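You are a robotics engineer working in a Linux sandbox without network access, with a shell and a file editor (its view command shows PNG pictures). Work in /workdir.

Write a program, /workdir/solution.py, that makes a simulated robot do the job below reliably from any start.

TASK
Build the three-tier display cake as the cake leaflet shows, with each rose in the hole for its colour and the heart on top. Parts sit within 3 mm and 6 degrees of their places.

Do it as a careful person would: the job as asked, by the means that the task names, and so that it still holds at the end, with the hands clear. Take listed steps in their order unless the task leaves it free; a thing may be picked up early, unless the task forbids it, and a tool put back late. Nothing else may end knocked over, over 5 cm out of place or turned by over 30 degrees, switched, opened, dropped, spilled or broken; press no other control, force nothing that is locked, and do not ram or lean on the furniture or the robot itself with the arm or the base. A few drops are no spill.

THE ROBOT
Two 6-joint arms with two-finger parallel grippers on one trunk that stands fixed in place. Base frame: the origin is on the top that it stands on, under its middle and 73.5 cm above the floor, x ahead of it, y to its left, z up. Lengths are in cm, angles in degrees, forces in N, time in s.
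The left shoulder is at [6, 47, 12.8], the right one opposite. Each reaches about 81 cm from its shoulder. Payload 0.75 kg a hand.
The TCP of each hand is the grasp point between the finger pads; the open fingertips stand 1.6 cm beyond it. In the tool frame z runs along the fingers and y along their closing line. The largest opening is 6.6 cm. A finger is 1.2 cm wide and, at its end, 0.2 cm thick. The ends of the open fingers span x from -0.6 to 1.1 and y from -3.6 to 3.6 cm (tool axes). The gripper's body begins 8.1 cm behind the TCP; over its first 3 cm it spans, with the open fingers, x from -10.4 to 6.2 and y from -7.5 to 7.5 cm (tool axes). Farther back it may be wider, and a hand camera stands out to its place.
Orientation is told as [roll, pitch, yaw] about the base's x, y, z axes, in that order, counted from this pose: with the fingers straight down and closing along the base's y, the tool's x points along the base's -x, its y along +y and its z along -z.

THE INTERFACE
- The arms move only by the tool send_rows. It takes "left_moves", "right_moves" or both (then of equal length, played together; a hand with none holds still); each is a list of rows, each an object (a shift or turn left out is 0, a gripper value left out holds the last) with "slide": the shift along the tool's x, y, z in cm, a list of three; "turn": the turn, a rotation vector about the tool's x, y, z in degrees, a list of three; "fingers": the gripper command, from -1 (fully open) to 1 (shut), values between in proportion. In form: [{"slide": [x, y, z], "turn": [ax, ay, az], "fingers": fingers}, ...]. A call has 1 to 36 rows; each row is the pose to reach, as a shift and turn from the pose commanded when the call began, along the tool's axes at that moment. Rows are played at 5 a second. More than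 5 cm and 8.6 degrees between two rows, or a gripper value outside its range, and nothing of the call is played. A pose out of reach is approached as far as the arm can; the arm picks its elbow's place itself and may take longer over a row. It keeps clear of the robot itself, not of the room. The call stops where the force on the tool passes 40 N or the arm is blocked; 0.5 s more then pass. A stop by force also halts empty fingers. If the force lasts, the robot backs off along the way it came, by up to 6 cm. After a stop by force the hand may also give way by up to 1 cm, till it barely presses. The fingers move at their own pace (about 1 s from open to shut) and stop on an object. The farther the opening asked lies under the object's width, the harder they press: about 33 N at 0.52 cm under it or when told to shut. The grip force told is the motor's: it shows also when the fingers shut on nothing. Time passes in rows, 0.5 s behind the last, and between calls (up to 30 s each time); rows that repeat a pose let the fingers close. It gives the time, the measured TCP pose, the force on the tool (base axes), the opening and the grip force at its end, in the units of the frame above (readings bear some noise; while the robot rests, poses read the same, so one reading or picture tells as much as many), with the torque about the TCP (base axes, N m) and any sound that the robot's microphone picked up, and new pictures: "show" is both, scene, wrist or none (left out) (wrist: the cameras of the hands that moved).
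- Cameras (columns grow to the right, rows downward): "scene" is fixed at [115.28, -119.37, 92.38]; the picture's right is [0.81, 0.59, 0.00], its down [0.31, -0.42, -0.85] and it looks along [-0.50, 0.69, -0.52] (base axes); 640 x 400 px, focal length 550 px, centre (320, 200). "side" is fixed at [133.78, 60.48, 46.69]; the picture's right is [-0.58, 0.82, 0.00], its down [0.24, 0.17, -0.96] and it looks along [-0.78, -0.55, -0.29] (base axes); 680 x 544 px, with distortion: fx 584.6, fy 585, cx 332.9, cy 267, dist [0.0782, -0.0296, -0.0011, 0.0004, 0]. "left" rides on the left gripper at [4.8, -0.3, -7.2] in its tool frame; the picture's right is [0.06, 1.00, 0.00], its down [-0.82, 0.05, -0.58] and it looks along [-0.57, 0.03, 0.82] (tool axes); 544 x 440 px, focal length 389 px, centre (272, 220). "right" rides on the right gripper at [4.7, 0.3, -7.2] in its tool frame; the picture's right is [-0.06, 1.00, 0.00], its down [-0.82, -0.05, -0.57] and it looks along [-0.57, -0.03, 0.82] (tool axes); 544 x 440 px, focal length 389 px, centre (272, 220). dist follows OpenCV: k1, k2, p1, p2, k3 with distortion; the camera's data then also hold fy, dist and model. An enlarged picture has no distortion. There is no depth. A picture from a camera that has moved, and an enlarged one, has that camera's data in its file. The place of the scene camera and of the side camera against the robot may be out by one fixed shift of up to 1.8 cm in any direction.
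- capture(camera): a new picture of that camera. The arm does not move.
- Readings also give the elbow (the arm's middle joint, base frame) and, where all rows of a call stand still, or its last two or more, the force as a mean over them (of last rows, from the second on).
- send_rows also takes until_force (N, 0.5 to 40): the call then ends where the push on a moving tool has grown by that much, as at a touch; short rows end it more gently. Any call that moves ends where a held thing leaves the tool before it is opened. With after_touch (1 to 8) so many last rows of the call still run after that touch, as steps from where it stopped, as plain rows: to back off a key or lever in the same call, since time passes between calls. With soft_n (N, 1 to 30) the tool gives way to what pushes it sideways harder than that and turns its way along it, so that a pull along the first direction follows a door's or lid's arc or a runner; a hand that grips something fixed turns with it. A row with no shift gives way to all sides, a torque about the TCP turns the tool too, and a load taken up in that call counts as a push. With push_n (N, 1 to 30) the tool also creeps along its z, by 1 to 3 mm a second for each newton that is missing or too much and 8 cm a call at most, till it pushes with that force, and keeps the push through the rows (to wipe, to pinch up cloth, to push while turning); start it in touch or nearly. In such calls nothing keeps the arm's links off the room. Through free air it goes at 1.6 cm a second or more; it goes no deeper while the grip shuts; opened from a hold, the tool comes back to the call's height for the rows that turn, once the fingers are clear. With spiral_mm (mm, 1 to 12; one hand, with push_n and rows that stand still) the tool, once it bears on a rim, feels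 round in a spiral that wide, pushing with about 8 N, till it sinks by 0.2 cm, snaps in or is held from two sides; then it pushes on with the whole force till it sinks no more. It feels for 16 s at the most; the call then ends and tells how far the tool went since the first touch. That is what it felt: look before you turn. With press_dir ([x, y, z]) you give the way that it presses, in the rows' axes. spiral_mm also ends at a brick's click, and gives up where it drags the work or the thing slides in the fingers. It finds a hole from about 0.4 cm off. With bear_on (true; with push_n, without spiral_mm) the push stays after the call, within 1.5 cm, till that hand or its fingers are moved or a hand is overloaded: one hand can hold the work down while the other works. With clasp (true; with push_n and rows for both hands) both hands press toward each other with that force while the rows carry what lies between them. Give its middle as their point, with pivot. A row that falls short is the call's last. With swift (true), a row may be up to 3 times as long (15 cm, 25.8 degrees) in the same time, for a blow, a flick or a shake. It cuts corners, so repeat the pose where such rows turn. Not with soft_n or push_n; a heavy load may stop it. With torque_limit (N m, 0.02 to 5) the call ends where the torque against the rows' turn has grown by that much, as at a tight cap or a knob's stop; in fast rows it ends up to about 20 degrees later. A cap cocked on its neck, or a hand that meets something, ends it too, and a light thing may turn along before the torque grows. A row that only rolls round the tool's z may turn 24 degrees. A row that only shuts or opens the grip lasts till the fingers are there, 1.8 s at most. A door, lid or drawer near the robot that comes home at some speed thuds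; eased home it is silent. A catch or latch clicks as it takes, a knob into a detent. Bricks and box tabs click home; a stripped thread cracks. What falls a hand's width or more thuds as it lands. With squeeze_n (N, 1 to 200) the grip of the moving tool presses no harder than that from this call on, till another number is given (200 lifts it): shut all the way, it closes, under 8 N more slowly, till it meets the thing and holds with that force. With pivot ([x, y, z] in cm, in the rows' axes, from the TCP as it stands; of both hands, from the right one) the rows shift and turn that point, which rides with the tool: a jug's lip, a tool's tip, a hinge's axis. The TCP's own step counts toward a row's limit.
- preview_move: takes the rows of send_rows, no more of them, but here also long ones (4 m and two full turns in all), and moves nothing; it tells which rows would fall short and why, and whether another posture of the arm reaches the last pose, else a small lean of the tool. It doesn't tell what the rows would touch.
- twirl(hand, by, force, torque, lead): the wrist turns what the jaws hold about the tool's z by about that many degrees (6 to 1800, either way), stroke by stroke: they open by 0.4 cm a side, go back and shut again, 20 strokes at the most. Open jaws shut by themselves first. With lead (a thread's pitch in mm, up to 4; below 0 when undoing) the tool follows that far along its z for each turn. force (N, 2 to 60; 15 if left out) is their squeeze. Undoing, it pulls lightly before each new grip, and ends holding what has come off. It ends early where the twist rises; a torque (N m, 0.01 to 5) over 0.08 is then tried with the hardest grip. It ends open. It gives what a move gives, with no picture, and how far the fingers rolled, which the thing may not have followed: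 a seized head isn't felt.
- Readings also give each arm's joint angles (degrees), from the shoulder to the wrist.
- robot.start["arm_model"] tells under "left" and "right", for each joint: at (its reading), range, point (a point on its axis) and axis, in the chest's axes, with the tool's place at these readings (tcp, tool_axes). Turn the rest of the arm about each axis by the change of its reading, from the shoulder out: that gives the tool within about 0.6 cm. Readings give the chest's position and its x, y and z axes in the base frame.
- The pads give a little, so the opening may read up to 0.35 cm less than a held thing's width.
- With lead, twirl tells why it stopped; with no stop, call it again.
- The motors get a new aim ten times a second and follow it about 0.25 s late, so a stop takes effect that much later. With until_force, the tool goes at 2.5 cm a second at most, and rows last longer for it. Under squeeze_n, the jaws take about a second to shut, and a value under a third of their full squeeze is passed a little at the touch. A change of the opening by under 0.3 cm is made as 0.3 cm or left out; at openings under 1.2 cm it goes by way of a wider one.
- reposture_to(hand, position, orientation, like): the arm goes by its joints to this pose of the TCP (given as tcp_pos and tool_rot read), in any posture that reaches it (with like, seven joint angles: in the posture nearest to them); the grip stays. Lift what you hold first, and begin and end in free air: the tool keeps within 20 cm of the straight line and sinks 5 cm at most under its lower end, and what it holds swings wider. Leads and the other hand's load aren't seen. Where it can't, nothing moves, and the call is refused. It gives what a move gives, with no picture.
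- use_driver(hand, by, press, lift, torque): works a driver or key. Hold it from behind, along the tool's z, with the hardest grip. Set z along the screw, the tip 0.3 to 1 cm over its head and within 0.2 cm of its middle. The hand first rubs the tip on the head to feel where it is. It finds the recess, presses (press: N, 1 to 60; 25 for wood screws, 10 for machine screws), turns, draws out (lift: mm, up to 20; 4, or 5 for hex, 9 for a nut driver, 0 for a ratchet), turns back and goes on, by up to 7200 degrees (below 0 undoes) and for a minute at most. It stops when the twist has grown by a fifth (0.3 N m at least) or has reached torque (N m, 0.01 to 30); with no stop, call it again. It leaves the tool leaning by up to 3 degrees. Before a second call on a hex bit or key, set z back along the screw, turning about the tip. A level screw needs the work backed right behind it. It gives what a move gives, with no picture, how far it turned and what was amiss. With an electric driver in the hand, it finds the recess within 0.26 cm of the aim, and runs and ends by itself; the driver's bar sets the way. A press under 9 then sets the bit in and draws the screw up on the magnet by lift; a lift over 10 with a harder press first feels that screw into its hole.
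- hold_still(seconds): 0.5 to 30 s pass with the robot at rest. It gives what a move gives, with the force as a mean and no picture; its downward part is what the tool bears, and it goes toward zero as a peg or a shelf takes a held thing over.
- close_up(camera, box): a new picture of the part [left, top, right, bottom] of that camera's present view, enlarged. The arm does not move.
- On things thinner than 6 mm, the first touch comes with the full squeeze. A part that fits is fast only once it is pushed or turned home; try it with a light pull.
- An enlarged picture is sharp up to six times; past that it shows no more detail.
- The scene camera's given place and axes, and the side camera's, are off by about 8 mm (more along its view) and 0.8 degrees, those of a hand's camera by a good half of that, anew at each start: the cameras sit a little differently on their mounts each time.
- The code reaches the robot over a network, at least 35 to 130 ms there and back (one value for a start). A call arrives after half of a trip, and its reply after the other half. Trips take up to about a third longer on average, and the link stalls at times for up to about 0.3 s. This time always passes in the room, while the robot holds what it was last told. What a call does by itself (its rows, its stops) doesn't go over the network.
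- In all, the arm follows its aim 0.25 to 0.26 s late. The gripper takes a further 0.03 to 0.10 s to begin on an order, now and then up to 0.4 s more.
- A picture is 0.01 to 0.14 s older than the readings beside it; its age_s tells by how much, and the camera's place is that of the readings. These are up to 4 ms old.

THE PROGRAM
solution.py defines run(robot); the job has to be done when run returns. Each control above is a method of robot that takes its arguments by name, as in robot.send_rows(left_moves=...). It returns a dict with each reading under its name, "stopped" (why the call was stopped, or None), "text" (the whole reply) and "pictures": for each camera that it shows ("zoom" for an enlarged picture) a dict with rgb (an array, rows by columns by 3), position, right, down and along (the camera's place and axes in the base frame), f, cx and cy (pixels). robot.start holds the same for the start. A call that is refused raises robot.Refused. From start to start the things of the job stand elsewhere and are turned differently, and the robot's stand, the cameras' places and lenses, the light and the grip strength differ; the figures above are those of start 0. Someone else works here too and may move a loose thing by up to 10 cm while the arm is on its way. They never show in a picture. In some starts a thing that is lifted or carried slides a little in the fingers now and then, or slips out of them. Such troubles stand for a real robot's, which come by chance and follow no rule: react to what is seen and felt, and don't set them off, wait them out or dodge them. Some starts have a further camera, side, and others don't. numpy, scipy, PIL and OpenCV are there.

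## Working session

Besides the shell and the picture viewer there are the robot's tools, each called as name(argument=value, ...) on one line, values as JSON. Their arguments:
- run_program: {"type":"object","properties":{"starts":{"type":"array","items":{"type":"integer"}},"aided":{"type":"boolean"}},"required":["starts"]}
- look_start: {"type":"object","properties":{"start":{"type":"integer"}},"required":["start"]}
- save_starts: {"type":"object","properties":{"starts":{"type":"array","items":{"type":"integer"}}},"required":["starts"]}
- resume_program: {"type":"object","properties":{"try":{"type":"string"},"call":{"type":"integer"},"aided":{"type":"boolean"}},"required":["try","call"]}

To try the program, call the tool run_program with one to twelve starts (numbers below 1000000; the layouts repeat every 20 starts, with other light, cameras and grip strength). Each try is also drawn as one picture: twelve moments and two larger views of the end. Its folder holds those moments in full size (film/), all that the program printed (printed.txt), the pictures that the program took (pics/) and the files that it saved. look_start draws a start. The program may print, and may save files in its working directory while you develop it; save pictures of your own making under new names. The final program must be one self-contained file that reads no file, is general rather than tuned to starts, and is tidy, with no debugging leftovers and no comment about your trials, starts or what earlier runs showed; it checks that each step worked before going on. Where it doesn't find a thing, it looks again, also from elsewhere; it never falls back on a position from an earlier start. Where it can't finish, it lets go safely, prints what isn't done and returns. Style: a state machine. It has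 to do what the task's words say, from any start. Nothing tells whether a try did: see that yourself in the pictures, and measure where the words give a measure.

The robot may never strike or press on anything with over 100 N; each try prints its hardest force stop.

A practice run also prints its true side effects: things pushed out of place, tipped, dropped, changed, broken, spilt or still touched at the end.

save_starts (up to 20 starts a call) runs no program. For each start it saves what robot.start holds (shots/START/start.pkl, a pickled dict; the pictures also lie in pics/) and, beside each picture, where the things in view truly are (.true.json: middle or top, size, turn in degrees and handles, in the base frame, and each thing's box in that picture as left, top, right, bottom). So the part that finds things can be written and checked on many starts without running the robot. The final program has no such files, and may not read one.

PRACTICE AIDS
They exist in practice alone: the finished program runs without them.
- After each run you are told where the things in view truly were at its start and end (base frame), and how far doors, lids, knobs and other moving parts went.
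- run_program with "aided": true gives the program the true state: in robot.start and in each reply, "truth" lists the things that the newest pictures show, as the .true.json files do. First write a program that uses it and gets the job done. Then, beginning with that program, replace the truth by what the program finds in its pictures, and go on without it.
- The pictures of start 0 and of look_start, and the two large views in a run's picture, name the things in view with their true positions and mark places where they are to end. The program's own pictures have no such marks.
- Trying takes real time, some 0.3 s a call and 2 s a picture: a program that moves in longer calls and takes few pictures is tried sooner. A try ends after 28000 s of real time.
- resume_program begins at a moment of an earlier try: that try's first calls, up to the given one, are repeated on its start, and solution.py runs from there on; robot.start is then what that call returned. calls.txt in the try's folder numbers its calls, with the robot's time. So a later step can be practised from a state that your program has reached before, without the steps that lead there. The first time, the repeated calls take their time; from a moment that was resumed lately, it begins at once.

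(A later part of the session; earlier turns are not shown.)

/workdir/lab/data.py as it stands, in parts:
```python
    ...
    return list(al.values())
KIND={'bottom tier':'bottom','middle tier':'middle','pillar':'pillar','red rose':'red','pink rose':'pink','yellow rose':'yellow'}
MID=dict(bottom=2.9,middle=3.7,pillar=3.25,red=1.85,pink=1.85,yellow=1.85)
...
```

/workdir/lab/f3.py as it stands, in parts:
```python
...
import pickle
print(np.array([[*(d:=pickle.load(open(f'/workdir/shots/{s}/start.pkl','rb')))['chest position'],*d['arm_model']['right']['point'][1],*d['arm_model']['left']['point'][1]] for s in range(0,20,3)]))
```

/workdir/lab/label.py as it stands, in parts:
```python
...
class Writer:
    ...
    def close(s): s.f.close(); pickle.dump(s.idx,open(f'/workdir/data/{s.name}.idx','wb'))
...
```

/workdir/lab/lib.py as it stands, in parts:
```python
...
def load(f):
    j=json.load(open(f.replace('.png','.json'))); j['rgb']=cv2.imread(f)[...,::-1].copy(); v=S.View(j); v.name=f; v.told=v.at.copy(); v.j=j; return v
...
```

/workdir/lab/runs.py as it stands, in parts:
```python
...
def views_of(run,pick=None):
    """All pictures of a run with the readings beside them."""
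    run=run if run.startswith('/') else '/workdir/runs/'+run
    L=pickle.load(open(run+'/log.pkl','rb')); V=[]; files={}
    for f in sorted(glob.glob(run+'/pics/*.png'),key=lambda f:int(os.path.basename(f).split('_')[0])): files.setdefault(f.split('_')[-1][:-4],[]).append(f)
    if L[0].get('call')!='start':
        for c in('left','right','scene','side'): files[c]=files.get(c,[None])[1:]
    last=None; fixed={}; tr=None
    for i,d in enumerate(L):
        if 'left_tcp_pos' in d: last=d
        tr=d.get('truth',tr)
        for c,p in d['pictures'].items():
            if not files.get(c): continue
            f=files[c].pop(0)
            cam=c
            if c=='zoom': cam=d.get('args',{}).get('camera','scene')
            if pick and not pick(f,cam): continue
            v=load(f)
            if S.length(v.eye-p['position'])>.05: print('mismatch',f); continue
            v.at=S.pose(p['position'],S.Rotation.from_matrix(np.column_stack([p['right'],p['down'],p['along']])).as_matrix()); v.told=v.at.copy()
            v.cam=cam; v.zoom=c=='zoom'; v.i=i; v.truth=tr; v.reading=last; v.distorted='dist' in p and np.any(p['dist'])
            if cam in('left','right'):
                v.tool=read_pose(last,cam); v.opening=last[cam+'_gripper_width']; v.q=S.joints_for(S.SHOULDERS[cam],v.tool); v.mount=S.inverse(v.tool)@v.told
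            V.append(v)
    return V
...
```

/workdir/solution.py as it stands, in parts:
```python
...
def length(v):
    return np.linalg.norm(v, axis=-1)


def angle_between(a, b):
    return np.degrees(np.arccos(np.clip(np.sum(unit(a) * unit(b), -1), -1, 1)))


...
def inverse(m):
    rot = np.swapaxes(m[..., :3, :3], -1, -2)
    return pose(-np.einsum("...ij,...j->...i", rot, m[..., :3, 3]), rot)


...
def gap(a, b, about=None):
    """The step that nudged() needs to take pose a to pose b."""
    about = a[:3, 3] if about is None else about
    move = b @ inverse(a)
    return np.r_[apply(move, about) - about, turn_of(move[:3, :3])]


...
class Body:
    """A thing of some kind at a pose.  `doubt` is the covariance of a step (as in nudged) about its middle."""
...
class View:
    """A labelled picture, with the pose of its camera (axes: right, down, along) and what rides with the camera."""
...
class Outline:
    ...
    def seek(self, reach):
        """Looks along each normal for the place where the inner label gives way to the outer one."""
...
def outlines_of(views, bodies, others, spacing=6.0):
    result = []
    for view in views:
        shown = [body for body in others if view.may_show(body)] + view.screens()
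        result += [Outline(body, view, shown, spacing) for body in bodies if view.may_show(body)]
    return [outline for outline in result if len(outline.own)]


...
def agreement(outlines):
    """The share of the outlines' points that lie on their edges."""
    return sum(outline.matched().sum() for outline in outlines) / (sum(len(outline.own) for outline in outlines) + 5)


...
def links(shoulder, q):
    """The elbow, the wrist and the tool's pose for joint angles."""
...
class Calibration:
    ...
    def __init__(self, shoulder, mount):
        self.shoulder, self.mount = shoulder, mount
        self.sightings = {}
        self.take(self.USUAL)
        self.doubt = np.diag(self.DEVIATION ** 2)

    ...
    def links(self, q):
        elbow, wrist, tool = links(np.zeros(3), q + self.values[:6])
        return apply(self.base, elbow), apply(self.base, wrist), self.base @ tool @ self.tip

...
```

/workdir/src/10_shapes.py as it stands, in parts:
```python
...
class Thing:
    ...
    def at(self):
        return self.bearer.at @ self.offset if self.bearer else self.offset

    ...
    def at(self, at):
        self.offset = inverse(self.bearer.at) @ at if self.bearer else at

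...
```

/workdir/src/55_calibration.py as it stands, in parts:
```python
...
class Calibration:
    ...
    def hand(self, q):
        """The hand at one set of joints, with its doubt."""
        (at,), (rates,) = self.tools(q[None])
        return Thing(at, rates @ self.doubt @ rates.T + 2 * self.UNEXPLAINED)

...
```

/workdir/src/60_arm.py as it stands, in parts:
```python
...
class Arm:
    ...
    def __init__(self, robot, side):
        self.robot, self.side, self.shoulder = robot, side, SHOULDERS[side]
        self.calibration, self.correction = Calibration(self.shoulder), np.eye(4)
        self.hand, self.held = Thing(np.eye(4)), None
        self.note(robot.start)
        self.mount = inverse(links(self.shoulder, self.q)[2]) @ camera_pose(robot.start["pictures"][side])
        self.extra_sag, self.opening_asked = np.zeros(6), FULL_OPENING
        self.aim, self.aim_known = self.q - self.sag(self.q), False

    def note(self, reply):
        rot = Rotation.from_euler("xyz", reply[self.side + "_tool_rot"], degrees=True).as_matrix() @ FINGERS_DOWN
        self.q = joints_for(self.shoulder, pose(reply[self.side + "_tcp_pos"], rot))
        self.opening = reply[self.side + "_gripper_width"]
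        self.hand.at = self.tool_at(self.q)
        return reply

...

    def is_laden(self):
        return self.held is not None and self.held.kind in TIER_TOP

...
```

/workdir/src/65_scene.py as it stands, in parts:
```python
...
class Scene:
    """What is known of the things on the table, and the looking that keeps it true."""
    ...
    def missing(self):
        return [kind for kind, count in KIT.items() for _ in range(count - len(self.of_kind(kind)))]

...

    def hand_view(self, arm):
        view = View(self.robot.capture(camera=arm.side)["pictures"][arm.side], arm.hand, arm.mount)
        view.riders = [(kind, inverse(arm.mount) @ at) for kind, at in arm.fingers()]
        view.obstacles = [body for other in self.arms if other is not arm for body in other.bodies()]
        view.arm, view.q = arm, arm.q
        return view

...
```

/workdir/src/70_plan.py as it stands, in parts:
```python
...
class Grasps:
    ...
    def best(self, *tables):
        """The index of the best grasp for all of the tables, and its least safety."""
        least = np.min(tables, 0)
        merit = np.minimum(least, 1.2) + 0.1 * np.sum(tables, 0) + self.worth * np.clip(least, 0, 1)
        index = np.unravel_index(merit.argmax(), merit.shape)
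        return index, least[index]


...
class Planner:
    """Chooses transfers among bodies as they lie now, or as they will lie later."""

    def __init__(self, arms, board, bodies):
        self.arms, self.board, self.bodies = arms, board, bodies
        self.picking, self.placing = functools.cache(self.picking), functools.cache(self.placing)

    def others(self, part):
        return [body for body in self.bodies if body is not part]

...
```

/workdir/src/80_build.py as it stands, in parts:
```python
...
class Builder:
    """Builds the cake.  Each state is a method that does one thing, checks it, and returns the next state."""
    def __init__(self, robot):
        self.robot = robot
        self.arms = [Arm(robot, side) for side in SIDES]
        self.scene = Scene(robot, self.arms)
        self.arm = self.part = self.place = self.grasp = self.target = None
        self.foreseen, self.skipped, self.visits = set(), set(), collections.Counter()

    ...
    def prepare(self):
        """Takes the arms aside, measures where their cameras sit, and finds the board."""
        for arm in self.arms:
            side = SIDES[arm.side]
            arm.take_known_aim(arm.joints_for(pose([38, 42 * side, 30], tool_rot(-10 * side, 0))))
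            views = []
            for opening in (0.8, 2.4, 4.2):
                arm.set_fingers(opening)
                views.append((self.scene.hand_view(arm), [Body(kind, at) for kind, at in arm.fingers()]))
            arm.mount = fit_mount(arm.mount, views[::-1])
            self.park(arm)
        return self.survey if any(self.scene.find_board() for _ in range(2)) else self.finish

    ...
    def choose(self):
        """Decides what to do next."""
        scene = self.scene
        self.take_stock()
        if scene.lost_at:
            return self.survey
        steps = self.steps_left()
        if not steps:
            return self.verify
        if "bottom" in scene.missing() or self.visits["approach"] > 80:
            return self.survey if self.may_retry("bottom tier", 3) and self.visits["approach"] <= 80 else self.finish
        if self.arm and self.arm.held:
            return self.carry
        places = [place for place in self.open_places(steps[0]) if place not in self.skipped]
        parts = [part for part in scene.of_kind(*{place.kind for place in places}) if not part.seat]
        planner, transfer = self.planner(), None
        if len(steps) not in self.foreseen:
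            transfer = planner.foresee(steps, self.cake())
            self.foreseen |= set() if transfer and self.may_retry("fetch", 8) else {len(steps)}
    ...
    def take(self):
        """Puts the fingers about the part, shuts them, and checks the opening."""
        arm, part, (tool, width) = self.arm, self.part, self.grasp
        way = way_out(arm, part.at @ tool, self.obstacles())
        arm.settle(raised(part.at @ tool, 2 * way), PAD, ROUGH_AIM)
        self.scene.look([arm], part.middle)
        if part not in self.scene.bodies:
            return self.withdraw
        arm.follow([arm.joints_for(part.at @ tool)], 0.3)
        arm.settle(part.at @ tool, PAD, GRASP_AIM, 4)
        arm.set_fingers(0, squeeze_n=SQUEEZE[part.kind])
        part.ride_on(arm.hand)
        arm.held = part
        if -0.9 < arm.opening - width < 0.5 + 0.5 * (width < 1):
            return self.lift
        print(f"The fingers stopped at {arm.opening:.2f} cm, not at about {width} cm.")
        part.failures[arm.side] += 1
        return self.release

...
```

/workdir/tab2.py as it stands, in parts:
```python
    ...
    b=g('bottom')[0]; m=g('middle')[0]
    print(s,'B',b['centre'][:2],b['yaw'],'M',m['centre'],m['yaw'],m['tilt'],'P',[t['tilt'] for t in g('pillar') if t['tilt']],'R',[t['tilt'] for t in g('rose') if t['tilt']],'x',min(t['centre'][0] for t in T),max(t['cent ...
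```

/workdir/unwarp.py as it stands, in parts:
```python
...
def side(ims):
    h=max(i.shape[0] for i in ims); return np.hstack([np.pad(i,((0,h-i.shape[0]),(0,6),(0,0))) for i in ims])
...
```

```bash
cd /workdir; python3 - <<'E'
p='/workdir/src/65_scene.py'; s=open(p).read()
s=s.replace('''    def hand_view(self, arm):
        view = View(self.robot.capture(camera=arm.side)["pictures"][arm.side], arm.hand, arm.mount)
''','''    def hand_view(self, arm):
        view = View(arm.picture(), arm.hand, arm.mount)
''')
open(p,'w').write(s)
p='/workdir/src/80_build.py'; s=open(p).read()
s=s.replace("views.append((self.scene.hand_view(arm), [","views.append((View(arm.picture()), [")
open(p,'w').write(s)
p='/workdir/src/60_arm.py'; s=open(p).read()
s=s.replace('''    def is_laden(self):''','''    def picture(self):
        return self.robot.capture(camera=self.side)["pictures"][self.side]

    def is_laden(self):''')
open(p,'w').write(s)
E
cat > exp/dev.py <<'E'

# ======================= development hook (not part of the final program)
import pickle, time, traceback, glob, os, sys
np.set_printoptions(precision=2,suppress=True,linewidth=220)
LOG=[]; LOOKS=[]; STATES=[]; DEV=dict(n=0,t=0,truth=None)
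class Recorder:
    def __init__(s,robot): s.robot=robot; s.start=robot.start; s.Refused=robot.Refused; s.keep('start',{},robot.start)
    def keep(s,name,k,r):
        d={a:b for a,b in r.items() if a not in('pictures','text','arm_model')}
        d['pictures']={c:{a:b for a,b in p.items() if a!='rgb'} for c,p in r.get('pictures',{}).items()}
        d.update(call=name,args=k,n=DEV['n'],cpu=time.process_time()); LOG.append(d); DEV['t']=r.get('time_s',DEV['t'])
        for p in r.get('pictures',{}).values(): p['n']=DEV['n']
        if r.get('pictures') and r.get('truth'): DEV['truth']=r['truth']
        if r.get('stopped'): print('   STOP',DEV['n'],r['text'][:300].replace('\n',' | '))
        if 'sound' in r: print('   SOUND',DEV['n'],r['sound'])
    def __getattr__(s,name):
        def f(**k):
            DEV['n']+=1; r=getattr(s.robot,name)(**k); s.keep(name,k,r); return r
        return f
_vinit=View.__init__
def vinit(s,picture,*a,**k): _vinit(s,picture,*a,**k); s.n=picture.get('n')
View.__init__=vinit
TK={'bottom tier':'bottom','middle tier':'middle','top tier':'top','pillar':'pillar','red rose':'red','pink rose':'pink','yellow rose':'yellow'}
def snapshot(scene,views,tag):
    for v in views:
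        LOOKS.append(dict(n=v.n,tag=tag,at=v.at,f=v.f,centre=v.centre,cam=v.arm.side if v.arm else 'zoom',fit=getattr(v,'fit',None),riders=v.riders,
            clouds=[np.column_stack([c.centres,c.radii]) for c in v.obstacles if c.kind=='arm'],fingers=[(b.kind,b.at) for b in v.obstacles if b.kind!='arm'],
            bodies=[(b.kind,b.at,id(b),'seat' if b.seat else 'held' if b.bearer else '') for b in scene.bodies],missing=scene.missing(),truth=DEV['truth']))
_look=Scene.look
def look(s,arms,*a,**k):
    b=DEV['b']; p=b.part; at0=p.at if p else None; off0=p.offset if p else None; h0=[x.calibration.links(x.q)[2] for x in arms]
    V=_look(s,arms,*a,**k); snapshot(s,V,DEV['state']); txt='   look %s'%[v.n for v in V]
    for x,v,h in zip(arms,V,h0): g=gap(h,x.hand.at); txt+=' %s fit %.2f hand %.2f/%.1f'%(x.side[0],v.fit,length(g[:3]),length(g[3:]))
    if p in s.bodies and DEV['state'] not in('survey','verify'):
        ag=agreement([o.seek(3) for o in outlines_of(V,[p],s.bodies)]); g=gap(at0,p.at); txt+=' | part a %.2f d%s %.0f'%(ag,g[:3],length(g[3:]))
        if b.target and b.arm.held: txt+=' | to target %s tilt %.1f'%(p.at[:3,3]-b.target.middle,angle_between(p.axis,b.target.at[:3,2]))+(' yaw %.1f'%gap(b.target.at,p.at)[5] if p.kind in SYMMETRY else '')
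        elif DEV['state']=='withdraw' and b.place: txt+=' | to place %s tilt %.1f'%(p.at[:3,3]-b.place.middle,angle_between(p.axis,b.place.at[:3,2]))
        if b.arm.held and DEV['state']=='lift': g=gap(inverse(b.grasp[0]),p.offset,PAD); txt+=' | in hand %s w %.2f'%(g,b.arm.opening)
    print(txt); return V
Scene.look=look
def dump(b):
    r=b.robot.hold_still(seconds=.5)
    STATES.append(dict(n=DEV['n'],key=(r['time_s'],tuple(r['left_tcp_pos']),tuple(r['right_tcp_pos'])),pics={c:dict(p,rgb=np.zeros(p['rgb'].shape[:2]+(1,),bool)[...,:0]) for c,p in b.robot.start['pictures'].items()},
        arms=[dict(values=a.calibration.values,doubt=a.calibration.doubt,sightings=dict(a.calibration.sightings),attrs={k:getattr(a,k) for k in('mount','aim','aim_known','extra_sag','opening_asked')}) for a in b.arms],
        camera=(b.scene.camera.at,b.scene.camera.doubt),bodies=[(x.kind,x.at,x.doubt) for x in b.scene.bodies],foreseen=set(b.foreseen)))
    return DEV['n']
def restore(robot):
    r=robot.start; key=(r['time_s'],tuple(r['left_tcp_pos']),tuple(r['right_tcp_pos'])); best=(1e9,None)
    for f in glob.glob('/workdir/runs/*/states.pkl'):
        for s in pickle.load(open(f,'rb')):
            d=abs(s['key'][0]-key[0])*.01+length(np.subtract(s['key'][1],key[1]))+length(np.subtract(s['key'][2],key[2]))
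            if d<best[0]: best=d,s,f
    s=best[1]; print('resumed from',best[2],s['n'],round(best[0],2)); robot.start=dict(r,pictures=s['pics']); b=Builder(robot); DEV['n']=0
    for a,d in zip(b.arms,s['arms']):
        a.calibration.take(d['values']); a.calibration.doubt=d['doubt']; a.calibration.sightings=d['sightings']; a.__dict__.update(d['attrs']); a.note(r)
    b.scene.camera.at,b.scene.camera.doubt=s['camera']; b.scene.bodies=[Body(*x) for x in s['bodies']]; b.scene.board=b.scene.bodies[0]; b.foreseen=s['foreseen']
    return b
def save():
    for name,x in(('log',LOG),('looks',LOOKS),('states',STATES)): pickle.dump(x,open(name+'.pkl','wb'))
class Enough(BaseException): pass
def wrap_state(name):
    f=getattr(Builder,name)
    @functools.wraps(f)
    def g(b):
        DEV['state']=name; extra=''
        if name=='choose' and not any(a.held for a in b.arms) and not b.scene.lost_at:
            extra=' RESUME %d'%dump(b)
            if sum(bool(x.seat) for x in b.scene.bodies)>=LIMIT['seated'] or b.visits['approach']>=LIMIT['transfers']: raise Enough
        if name=='approach':
            T=b.part.at@b.grasp[0]; extra=' %s %s axis %s tool z %s y %s -> %s'%(b.part.kind,b.part.middle,b.part.axis,T[:3,2],T[:3,1],b.place.middle)
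        print('[%d t%d cpu%d] %s%s'%(DEV['n'],DEV['t'],time.process_time(),name,extra),flush=True); return f(b)
    setattr(Builder,name,g)
for name,f in list(Builder.__dict__.items()):
    if name in STATE_NAMES: wrap_state(name)
def run(robot):
    robot=Recorder(robot); out=sys.stdout; sys.stdout=open('trace.txt','w',buffering=1)
    try:
        if robot.start['time_s']>1: b=DEV['b']=restore(robot); b.run(b.choose)
        else: b=DEV['b']=Builder(robot); b.run(b.prepare)
    except Enough: pass
    except Exception: traceback.print_exc(file=sys.stdout); traceback.print_exc(file=out)
    save(); sys.stdout.close(); sys.stdout=out
    import resource
    print('seated',sum(bool(x.seat) for x in b.scene.bodies),'visits',{k:b.visits[k] for k in('survey','approach','recover')},'calls',DEV['n'],'cpu',round(time.process_time()),'MB',resource.getrusage(0).ru_maxrss//1024)
E
cat > mk.sh <<'E'
#!/bin/bash
# mk.sh final | mk.sh [seated transfers]
cd /workdir
if [ "$1" = final ]; then cat src/*.py > solution.py; else
( cat src/*.py; echo "LIMIT=dict(seated=${1:-99},transfers=${2:-60}); STATE_NAMES='prepare survey choose approach take lift carry align insert release withdraw recover verify finish nudge inspect press'.split()"; cat exp/dev.py ) > solution.py; fi
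python3 -c "import ast;ast.parse(open('solution.py').read())"
E
chmod +x mk.sh; ./mk.sh 3 4; python3 -c "import solution"
```

```text
(no output)
```

run_program(starts=[8,9], aided=true)

```text
start 8: the program ran to its end; ended at 246 s after 142 calls; force stops 0; side effects: none; picture: runs/013_start8/film.png
truly, at the start (base frame, cm): bottom tier middle [47.4, -5.1, 4.1], turned 32.0 degrees; pillar middle [60.1, -40.1, 4.5], turned 121.0 degrees; pillar middle [63.2, -22.3, 4.5], turned -167.0 degrees; pillar middle [40.4, -22.8, 4.0], turned -73.0 degrees; pillar middle [31.6, -24.1, 4.5], turned 18.0 degrees; pillar middle [53.1, -22.8, 4.5], turned 117.0 degrees; red rose middle [49.7, -41.1, 1.8], turned 10.0 degrees; red rose middle [42.9, -40.2, 3.0], turned -164.0 degrees; middle tier middle [38.5, 17.5, 4.9], turned 90.0 degrees; red rose middle [45.1, 27.8, 3.0], turned 145.0 degrees; pink rose middle [57.5, -25.5, 3.0], turned 164.0 degrees; pink rose middle [30.1, -28.7, 1.8], turned 164.0 degrees; pillar middle [36.3, -39.6, 4.5], turned -63.0 degrees; pink rose middle [53.4, 34.0, 3.0], turned 109.0 degrees; yellow rose middle [60.3, -31.8, 3.0], turned -96.0 degrees; yellow rose middle [64.8, -13.3, 1.8], turned -86.0 degrees
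truly, at the end (base frame, cm): bottom tier middle [47.4, -5.1, 4.1], turned 32.0 degrees; pillar middle [60.1, -40.1, 4.5], turned 121.0 degrees; pillar middle [63.2, -22.4, 4.5], turned -171.0 degrees; pillar middle [31.1, -51.3, 1.0], turned -134.0 degrees; pillar middle [27.8, -24.5, 1.6], turned 28.0 degrees; pillar middle [33.4, -55.1, 1.0], turned 85.0 degrees; red rose middle [49.7, -41.1, 1.8], turned 10.0 degrees; red rose middle [42.9, -40.2, 3.0], turned -164.0 degrees; middle tier middle [38.5, 17.5, 4.9], turned 90.0 degrees; red rose middle [45.1, 27.8, 3.0], turned 145.0 degrees; pink rose middle [57.5, -25.5, 3.0], turned 164.0 degrees; pink rose middle [30.1, -28.7, 1.8], turned 164.0 degrees; pillar middle [36.3, -39.6, 4.5], turned -63.0 degrees; pink rose middle [53.4, 34.0, 3.0], turned 109.0 degrees; yellow rose middle [60.3, -31.8, 3.0], turned -96.0 degrees; yellow rose middle [64.8, -13.3, 1.8], turned -86.0 degrees
seated 0 visits {'survey': 6, 'approach': 4, 'recover': 0} calls 142 cpu 61 MB 375

start 9: the program ran to its end; ended at 301 s after 172 calls; force stops 0; side effects: none; picture: runs/013_start9/film.png
truly, at the start (base frame, cm): bottom tier middle [42.5, 2.5, 4.1], turned 90.0 degrees; pillar middle [32.2, -22.9, 4.5], turned -6.0 degrees; pillar middle [40.4, -19.7, 4.0], turned -101.0 degrees; pillar middle [32.7, -16.2, 4.5], turned -172.0 degrees; pillar middle [42.0, -35.3, 4.5], turned -88.0 degrees; pillar middle [31.9, -10.8, 4.5], turned -136.0 degrees; red rose middle [63.0, -11.1, 3.0], turned 20.0 degrees; red rose middle [59.8, -35.3, 3.0], turned 8.0 degrees; middle tier middle [40.7, 23.4, 4.9], turned 47.0 degrees; red rose middle [57.1, 19.6, 3.0], turned -136.0 degrees; pink rose middle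 [33.9, -35.1, 3.0], turned -137.0 degrees; pink rose middle [47.6, -35.4, 3.0], turned -130.0 degrees; pillar middle [51.1, -22.4, 4.5], turned -4.0 degrees; pink rose middle [61.3, 7.3, 3.0], turned 16.0 degrees; yellow rose middle [56.9, 10.3, 3.0], turned -95.0 degrees; yellow rose middle [62.2, -25.3, 3.0], turned 140.0 degrees
truly, at the end (base frame, cm): bottom tier middle [42.5, 2.5, 4.1], turned 90.0 degrees; pillar middle [23.7, -51.1, 1.0], turned -99.0 degrees; pillar middle [40.4, -19.7, 4.0], turned -101.0 degrees; pillar middle [33.3, -51.9, 1.0], turned 80.0 degrees; pillar middle [42.2, -43.0, 1.0], turned -178.0 degrees; pillar middle [31.9, -10.8, 4.5], turned -136.0 degrees; red rose middle [63.0, -11.1, 3.0], turned 20.0 degrees; red rose middle [59.8, -35.3, 3.0], turned 8.0 degrees; middle tier middle [40.7, 23.4, 4.9], turned 47.0 degrees; red rose middle [57.1, 19.6, 3.0], turned -136.0 degrees; pink rose middle [33.9, -35.1, 3.0], turned -137.0 degrees; pink rose middle [47.6, -35.4, 3.0], turned -130.0 degrees; pillar middle [51.1, -22.4, 4.5], turned -4.0 degrees; pink rose middle [61.3, 7.3, 3.0], turned 16.0 degrees; yellow rose middle [56.9, 10.3, 3.0], turned -95.0 degrees; yellow rose middle [62.2, -25.3, 3.0], turned 140.0 degrees
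seated 0 visits {'survey': 8, 'approach': 4, 'recover': 0} calls 172 cpu 76 MB 375
```

```bash
cd /workdir && ls && wc -l src/*.py && cat runs/013_start8/trace.txt | head -150
```

```text
ba1.pkl
ba1.py
ba2.pkl
ba2.py
ba3.py
ba4.py
cams.py
data
em1.py
em2.py
exp
lab
mk.sh
mont.py
net
pics
runs
shots
solution.py
src
src_old_a
start0
tab.py
tab2.py
unwarp.py
v
   136 src/00_head.py
   219 src/10_shapes.py
    95 src/20_kit.py
    44 src/25_net.py
   202 src/30_views.py
   152 src/40_search.py
   116 src/50_reach.py
    56 src/55_calibration.py
   186 src/60_arm.py
   200 src/65_scene.py
   324 src/70_plan.py
   323 src/80_build.py
  1631 src/99_weights.py
  3684 total
[0 t0 cpu0] prepare
[17 t23 cpu3] survey
   look [18]
   look [19]
   look [20]
   look [22] l fit 0.64 hand 0.57/2.5
   look [24] l fit 0.58 hand 0.12/0.1
   look [26] l fit 0.71 hand 0.11/0.3
   look [28] l fit 0.57 hand 0.08/0.3
   look [30] l fit 0.72 hand 0.07/0.1
   look [33] r fit 0.72 hand 1.04/3.7
   look [35] r fit 0.72 hand 0.07/0.2
   look [37] r fit 0.76 hand 0.03/0.1
   look [39] r fit 0.63 hand 0.04/0.1
   look [41] r fit 0.72 hand 0.05/0.1
   look [43] r fit 0.71 hand 0.02/0.1
Not found: red rose, pink rose
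[44 t81 cpu30] choose RESUME 44
The right arm takes a pillar to the cake.
[44 t81 cpu33] approach pillar [ 62.77 -21.69   4.57] axis [-0.01 -0.    1.  ] tool z [ 0.35  0.59 -0.73] y [-0.86  0.5  -0.01] -> [51.57 -4.3   5.27]
   look [46, 47] r fit 0.46 hand 0.04/0.2 | part a 0.44 d[-0.04 -0.01 -0.02] 2
[47 t89 cpu34] take
   look [49, 50] r fit 0.42 hand 0.02/0.2 | part a 0.41 d[-0.01 -0.02 -0.01] 2
[53 t98 cpu34] lift
The pillar is not where it was.
   look [55, 56] r fit 0.56 hand 0.03/0.1
[56 t100 cpu35] choose
[56 t100 cpu35] survey
The pillar is not where it was.
   look [57]
   look [59] r fit 0.79 hand 0.03/0.1
   look [61] r fit 0.74 hand 0.06/0.1
Not found: pillar, pink rose
[61 t107 cpu38] choose
[61 t107 cpu38] survey
   look [62]
   look [64] r fit 0.68 hand 0.03/0.1
   look [66] r fit 0.71 hand 0.06/0.1
Not found: pink rose
[67 t117 cpu40] choose RESUME 67
The right arm takes a pillar to the cake.
[67 t117 cpu40] approach pillar [ 39.91 -22.13   4.07] axis [ 0.81 -0.01  0.58] tool z [-0.09 -0.13 -0.99] y [ 0.12  0.98 -0.14] -> [51.55 -4.26  5.26]
   look [69, 70] r fit 0.74 hand 0.04/0.1 | part a 0.63 d[ 0.03  0.03 -0.02] 6
[70 t121 cpu41] take
   look [72, 73] r fit 0.74 hand 0.01/0.1 | part a 0.61 d[ 0.01  0.01 -0.  ] 0
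[75 t129 cpu42] lift
   look [77, 78] r fit 0.64 hand 0.02/0.2 | part a 0.44 d[-0.03 -0.08 -0.03] 1 | in hand [-0.04 -0.01 -0.02  0.1  -0.9   0.11] w 1.40
[78 t131 cpu42] carry
The pillar is not where it was.
   look [80, 81] r fit 0.73 hand 0.09/0.1
[81 t136 cpu43] choose
[81 t136 cpu43] survey
   look [82]
   look [85] l fit 0.75 hand 0.10/0.1
   look [87] l fit 0.70 hand 0.10/0.1
   look [90] r fit 0.57 hand 0.04/0.3
   look [92] r fit 0.61 hand 0.10/0.1
Not found: pillar, pink rose
[93 t164 cpu48] choose RESUME 93
The right arm takes a pillar to the cake.
[93 t164 cpu48] approach pillar [ 52.69 -22.21   4.54] axis [-0.02  0.04  1.  ] tool z [ 0.76 -0.17 -0.63] y [ 0.19  0.98 -0.03] -> [51.57 -4.28  5.26]
   look [96, 97] r fit 0.49 hand 0.03/0.2 | part a 0.64 d[-0.08  0.14 -0.06] 2
[97 t171 cpu49] take
   look [100, 101] r fit 0.43 hand 0.02/0.1 | part a 0.57 d[0.01 0.01 0.01] 0
[105 t182 cpu50] lift
   look [107, 108] r fit 0.56 hand 0.01/0.0 | part a 0.38 d[-0.   -0.04  0.01] 1 | to target [  0.99 -17.98  -0.21] tilt 0.3 | in hand [-0.04  0.02 -0.06 -0.24 -1.18 -0.12] w 1.40
[108 t184 cpu50] carry
The pillar is not where it was.
   look [110, 111] r fit 0.66 hand 0.05/0.1
[111 t189 cpu51] choose
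[111 t189 cpu51] survey
   look [112]
   look [115] l fit 0.68 hand 0.06/0.2
   look [117] l fit 0.65 hand 0.05/0.1
   look [120] r fit 0.69 hand 0.07/0.2
   look [122] r fit 0.73 hand 0.05/0.1
Not found: pillar, pillar, pink rose
[123 t219 cpu55] choose RESUME 123
The right arm takes a pillar to the cake.
[123 t219 cpu56] approach pillar [ 31.12 -23.53   4.51] axis [0.   0.02 1.  ] tool z [ 0.08 -0.78 -0.63] y [ 0.99  0.11 -0.01] -> [51.55 -4.28  5.26]
   look [125, 126] r fit 0.46 hand 0.05/0.1 | part a 0.49 d[ 0.06  0.06 -0.05] 1
[126 t224 cpu56] take
   look [128, 129] r fit 0.33 hand 0.03/0.2 | part a 0.36 d[ 0.01 -0.07 -0.01] 1
[133 t234 cpu57] lift
The pillar is not where it was.
   look [135, 136] r fit 0.55 hand 0.01/0.1
[136 t236 cpu58] choose
[136 t236 cpu58] survey
   look [137]
   look [139] r fit 0.66 hand 0.04/0.1
   look [141] r fit 0.64 hand 0.04/0.1
Not found: pillar, pillar
```

```bash
cd /workdir && cat src/80_build.py
```

```text
# ---------------------------------------------------------------------------------------------- the state machine

SIDES = {"left": 1, "right": -1}
SQUEEZE = {"pillar": 12, "heart": 10, "middle": 30, "top": 25, **dict.fromkeys(ROSES, 6)}
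SURVEY_POINTS = [(40, 34, 2), (56, 36, 2), (60, 20, 2), (62, 4, 2), (46, 20, 2), (36, 16, 2)]  # on the left; mirrored on the right
ROUGH_AIM, FINE_AIM = spread(0.25, 3), spread([0.06, 0.06, 0.15], [1.5, 1.5, 3])
GRASP_AIM, TIER_AIM = spread([0.1, 0.1, 0.12], 2), spread([0.08, 0.08, 0.15], [0.7, 0.7, 1])


class Builder:
    """Builds the cake.  Each state is a method that does one thing, checks it, and returns the next state."""

    def __init__(self, robot):
        self.robot = robot
        self.arms = [Arm(robot, side) for side in SIDES]
        self.scene = Scene(robot, self.arms)
        self.arm = self.part = self.place = self.grasp = self.target = None
        self.foreseen, self.skipped, self.visits = set(), set(), collections.Counter()

    def run(self, state):
        while state:
            self.visits[state.__name__] += 1
            try:
                state = state()
            except (Interrupted, self.robot.Refused) as trouble:
                print(f"In state {state.__name__}: {trouble}")
                state = None if state == self.finish else self.recover if self.visits["recover"] < 25 else self.finish

    # ------------------------------------------------------------------------------------------ what the states share

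    def other(self, arm):
        return self.arms[1 - self.arms.index(arm)]

    def obstacles(self, without=None):
        return [body for body in self.scene.bodies + self.scene.strayed if body is not without] + [Table]

    def planner(self):
        return Planner(self.arms, self.scene.board, self.obstacles())

    def go(self, arm, q, extra=()):
        path = arm.route(q, self.obstacles() + self.other(arm).bodies() + list(extra))
        if path is None:
            raise Interrupted(f"the {arm.side} arm finds no free way")
        arm.follow(path, 0.6 if arm.held else 1)

    def park(self, arm, extra=()):
        side = SIDES[arm.side]
        q = arm.joints_for(pose([34, 54 * side, 28], tool_rot(10 * side, 0)))
        if np.abs(q - arm.q).max() > 5:
            self.go(arm, q, extra)

    def aim_camera(self, arm, point, away, elevations, subject=None, extra=()):
        """Brings a hand's camera to where it has a clear view of a point; tells whether it did."""
        other = self.other(arm).bodies()
        bodies = self.obstacles() + other + list(extra)
        for q in viewpoints(arm, np.asarray(point, float), away, elevations, bodies, self.obstacles(subject) + other)[:4]:
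            if path := arm.route(q, bodies):
                arm.opening_asked = FULL_OPENING
                arm.follow(path)
                return True
        return False

    def cake(self):
        """The tiers that are in the cake, by their kinds."""
        return {tier.kind: tier for tier in self.scene.of_kind(*TIER_TOP) if tier.kind == "bottom" or tier.seat}

    def open_places(self, step):
        tier, kinds = step
        filled = {body.seat for body in self.scene.bodies}
        return [place for kind in kinds for place in places_on(self.cake()[tier], kind) if place not in filled]

    def steps_left(self):
        """The leaflet's steps from the first one that isn't done."""
        for index, step in enumerate(LEAFLET_STEPS):
            if step[0] not in self.cake() or set(self.open_places(step)) - self.skipped:
                return LEAFLET_STEPS[index:]
        return []

    def take_stock(self):
        """Notes which parts sit in their places now."""
        for part in self.scene.of_kind(*SUNK):
            if part.seat and not part.seat.holds(part):
                part.seat = None
                part.ride_on(None)
        for step in LEAFLET_STEPS:
            for place in self.open_places(step) if step[0] in self.cake() else ():
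                for part in self.scene.bodies:
                    if not part.bearer and place.holds(part):
                        part.seat = place
                        part.ride_on(place.bearer)
                        break

    def goal(self, rise):
        """The tool's pose at which the held part is so far above its target."""
        return raised(self.target.at, rise * UP) @ inverse(self.part.offset)

    def look_at_work(self, in_touch=False):
        """Looks at the held part and its place; tells whether both are still there."""
        arms = [self.arm, self.other(self.arm)] if self.arm.is_laden() else [self.arm]
        self.scene.look(arms, self.part.at[:3, 3], 4 + self.part.radius, in_touch)
        return self.arm.held is not None and self.place.bearer in self.scene.bodies

    # ------------------------------------------------------------------------------------------ the states

    def prepare(self):
        """Takes the arms aside, measures where their cameras sit, and finds the board."""
        for arm in self.arms:
            side = SIDES[arm.side]
            arm.take_known_aim(arm.joints_for(pose([38, 42 * side, 30], tool_rot(-10 * side, 0))))
            views = []
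            for opening in (0.8, 2.4, 4.2):
                arm.set_fingers(opening)
                views.append((View(arm.picture()), [Body(kind, at) for kind, at in arm.fingers()]))
            arm.mount = fit_mount(arm.mount, views[::-1])
            self.park(arm)
        return self.survey if any(self.scene.find_board() for _ in range(2)) else self.finish

    def survey(self):
        """Looks for missing things: where they were lost, or else over the whole table."""
        scene, clutter = self.scene, [Body("clutter", pose())]
        near, scene.lost_at = scene.lost_at[:3], []
        views = [view for point in near or WHOLE_TABLE for view in scene.look([], point, 17)]
        scene.search(views, ("bottom", "middle"))
        for arm in self.arms:
            side = SIDES[arm.side]
            points = [p for p in near for _ in range(2) if p[1] * side > -8] if near else np.multiply(SURVEY_POINTS, [1, side, 1])
            if len(points) and not arm.held and scene.missing():
                self.park(self.other(arm), clutter)
                for point in points:
                    if self.aim_camera(arm, point, 27, (45, 85), extra=clutter):
                        views += [view for view in scene.look([arm]) if view.fit > 0.25]
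        scene.search(views, KIT)
        print("Not found:", ", ".join(NAMES[kind] for kind in scene.missing()) or "nothing")
        return self.choose

    def choose(self):
        """Decides what to do next."""
        scene = self.scene
        self.take_stock()
        if scene.lost_at:
            return self.survey
        steps = self.steps_left()
        if not steps:
            return self.verify
        if "bottom" in scene.missing() or self.visits["approach"] > 80:
            return self.survey if self.may_retry("bottom tier", 3) and self.visits["approach"] <= 80 else self.finish
        if self.arm and self.arm.held:
            return self.carry
        places = [place for place in self.open_places(steps[0]) if place not in self.skipped]
        parts = [part for part in scene.of_kind(*{place.kind for place in places}) if not part.seat]
        planner, transfer = self.planner(), None
        if len(steps) not in self.foreseen:
            transfer = planner.foresee(steps, self.cake())
            self.foreseen |= set() if transfer and self.may_retry("fetch", 8) else {len(steps)}
        transfer = transfer or planner.choose(parts, places)
        if transfer:
            self.arm, self.part, self.place = transfer.arm, transfer.part, transfer.place
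            grasps = grasps_of(self.part.kind)
            self.grasp = grasps.tools[transfer.grasp], grasps.widths[transfer.grasp[0]]
            print(f"The {self.arm.side} arm takes a {NAMES[self.part.kind]} to {'the cake' if self.place.final else 'a better spot'}.")
            return self.approach
        if self.may_retry(len(steps), 2):
            return self.survey
        if places[0].kind not in ROSES:
            return self.finish
        self.skipped |= set(places)
        return self.choose

    def may_retry(self, what, times):
        self.visits[what] += 1
        return self.visits[what] <= times

    def approach(self):
        """Brings the open hand before the part and checks that the part is still there."""
        arm, part, (tool, width) = self.arm, self.part, self.grasp
        self.park(self.other(arm))
        expected = part.at @ tool
        arm.opening_asked = widest_opening(expected, width, self.obstacles(part))
        self.go(arm, arm.joints_for(raised(expected, STAND_OFF * way_out(arm, expected, self.obstacles()))))
        self.scene.look([arm], part.middle)
        moved = gap(expected, part.at @ tool)
        return self.take if part in self.scene.bodies and length(moved[:3]) < 0.7 and length(moved[3:]) < 12 else self.choose

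    def take(self):
        """Puts the fingers about the part, shuts them, and checks the opening."""
        arm, part, (tool, width) = self.arm, self.part, self.grasp
        way = way_out(arm, part.at @ tool, self.obstacles())
        arm.settle(raised(part.at @ tool, 2 * way), PAD, ROUGH_AIM)
        self.scene.look([arm], part.middle)
        if part not in self.scene.bodies:
            return self.withdraw
        arm.follow([arm.joints_for(part.at @ tool)], 0.3)
        arm.settle(part.at @ tool, PAD, GRASP_AIM, 4)
        arm.set_fingers(0, squeeze_n=SQUEEZE[part.kind])
        part.ride_on(arm.hand)
        arm.held = part
        if -0.9 < arm.opening - width < 0.5 + 0.5 * (width < 1):
            return self.lift
        print(f"The fingers stopped at {arm.opening:.2f} cm, not at about {width} cm.")
        part.failures[arm.side] += 1
        return self.release

    def lift(self):
        """Lifts the part, and sees how it lies in the fingers."""
        arm, part = self.arm, self.part
        goal = raised(arm.hand.at, 4 * UP)
        arm.slide(4 * UP, 0.25, in_touch=True)
        arm.settle(goal, PAD, spread(0.6, 5), 3)
        self.scene.look([arm], part.middle)
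        if arm.held:
            return self.carry
        part.failures[arm.side] += 1
        return self.choose

    def carry(self):
        """Brings the held part over a place that the arm can put it in as it holds it."""
        arm, part, steps = self.arm, self.part, self.steps_left()
        places = [place for place in self.open_places(steps[0]) if place.kind == part.kind] if steps else []
        places = [self.place] * (self.place in places or not self.place.final) + places
        rests = resting_places(part.kind, self.scene.board, self.obstacles(part))
        if not self.may_retry(("carry", self.visits["approach"]), 4):
            places = []
        self.target = self.planner().set_down(arm, itertools.chain(places, rests))
        if self.target is None or not self.may_retry(("rest", self.visits["approach"]), 8):
            return self.finish
        self.place = self.target.bearer
        self.park(self.other(arm))
        self.go(arm, arm.joints_for(self.goal(self.place.sunk + 1.8)))
        if arm.is_laden():
            self.aim_camera(self.other(arm), self.target.middle, 19, (-5, 15), part)
        return self.align if self.look_at_work() else self.choose

    def align(self):
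        """Brings the part's lower end just over its hole, till pictures show it to be there."""
        arm, rise = self.arm, self.place.sunk - self.target.offset[2, 3] + 0.45
        tolerance = TIER_AIM if arm.is_laden() else FINE_AIM if self.place.sunk else ROUGH_AIM
        for _ in range(4):
            if length(gap(arm.hand.at, self.goal(rise))[:2]) > 1.5:
                return self.carry
            arm.settle(self.goal(rise), self.part.offset[:3, 3], tolerance)
            if not self.look_at_work():
                return self.choose
            if arm.fine_step(self.goal(rise), self.part.offset[:3, 3], tolerance)[1] < 1.8:
                break
        return self.insert

    def insert(self):
        """Lowers the part into its place, and checks that it goes in."""
        arm, part, place = self.arm, self.part, self.place
        tolerance, drop = TIER_AIM if arm.is_laden() else FINE_AIM, self.target.offset[2, 3]
        for rise in sorted({max(place.sunk - 0.8 - drop, 0), 0}, reverse=True):
            arm.follow([arm.fine_step(self.goal(rise), part.offset[:3, 3], tolerance)[0]], 0.15, in_touch=True)
            if not self.look_at_work(in_touch=True):
                return self.choose
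            off = gap(raised(self.target.at, rise * UP), part.at)
            if place.sunk and (off[2] > 0.45 or length(off[:2]) > 0.3):
                print(f"The {NAMES[part.kind]} doesn't go in.")
                arm.slide((place.sunk + 0.5) * UP, 0.25, in_touch=True)
                return self.carry
        return self.release

    def release(self):
        """Opens the fingers as far as there is room."""
        arm, part = self.arm, self.part
        part.ride_on(None)
        arm.held = None
        if self.target and self.target.offset[2, 3] and length(part.at[:3, 3] - self.target.middle) < 1:
            part.at = raised(part.at, -self.target.offset[2, 3] * UP)
        arm.set_fingers(widest_opening(arm.hand.at, max(arm.opening, self.grasp[1]), self.obstacles(part)))
        return self.withdraw

    def withdraw(self):
        """Takes the open hand away, and sees where the part has come to rest."""
        arm, part, scene = self.arm, self.part, self.scene
        arm.slide(STAND_OFF * way_out(arm, arm.hand.at, self.obstacles()), 0.25, in_touch=True)
        if part in scene.bodies:
            part.doubt = spread(0.2, 5)
            scene.look([arm], part.middle, 4 + part.radius)
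            self.take_stock()
            if self.place.final:
                print(f"The {NAMES[part.kind]} {'sits' if part.seat else 'does not sit'} in its place.")
                part.failures[arm.side] += not part.seat
        self.target = None
        return self.choose

    def recover(self):
        """After a move that ended early: gets the arms free, and sees what is still in the hand."""
        for arm in self.arms:
            if arm.held and arm.opening < 0.2:
                self.scene.lose(arm.held)
            if not arm.aim_known:
                if not arm.held:
                    arm.opening_asked = max(arm.opening, 1)
                if arm.gaps(arm.q[None], self.obstacles(), 4)[0] < 3:
                    arm.slide(5 * (UP if arm.held else way_out(arm, arm.hand.at, self.obstacles())), 0.4, in_touch=True)
                arm.take_known_aim(arm.aim)
        if self.arm:
            self.part.failures[self.arm.side] += 1
            self.scene.look([self.arm], self.part.middle, 12)
        return self.choose

    def verify(self):
        """Looks at the finished cake from both sides."""
        bottom = self.cake()["bottom"]
        for arm in self.arms:
            self.park(self.other(arm))
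            if self.aim_camera(arm, bottom.middle + 9 * UP, 32, (10, 40)):
                self.scene.look([arm], bottom.middle + 12 * UP, 16)
        self.take_stock()
        return self.choose if self.steps_left() and self.may_retry("repair", 3) else self.finish

    def finish(self):
        """Takes the hands away and tells what isn't done."""
        for arm in self.arms:
            self.park(arm)
        left = collections.Counter(KIT) - collections.Counter(body.kind for body in self.scene.bodies if body.seat or body.kind == "bottom")
        print("Not in place: " + ", ".join(f"{count} x {NAMES[kind]}" for kind, count in left.items()) if left else "The cake is built.")


def run(robot):
    builder = Builder(robot)
    builder.run(builder.prepare)
```

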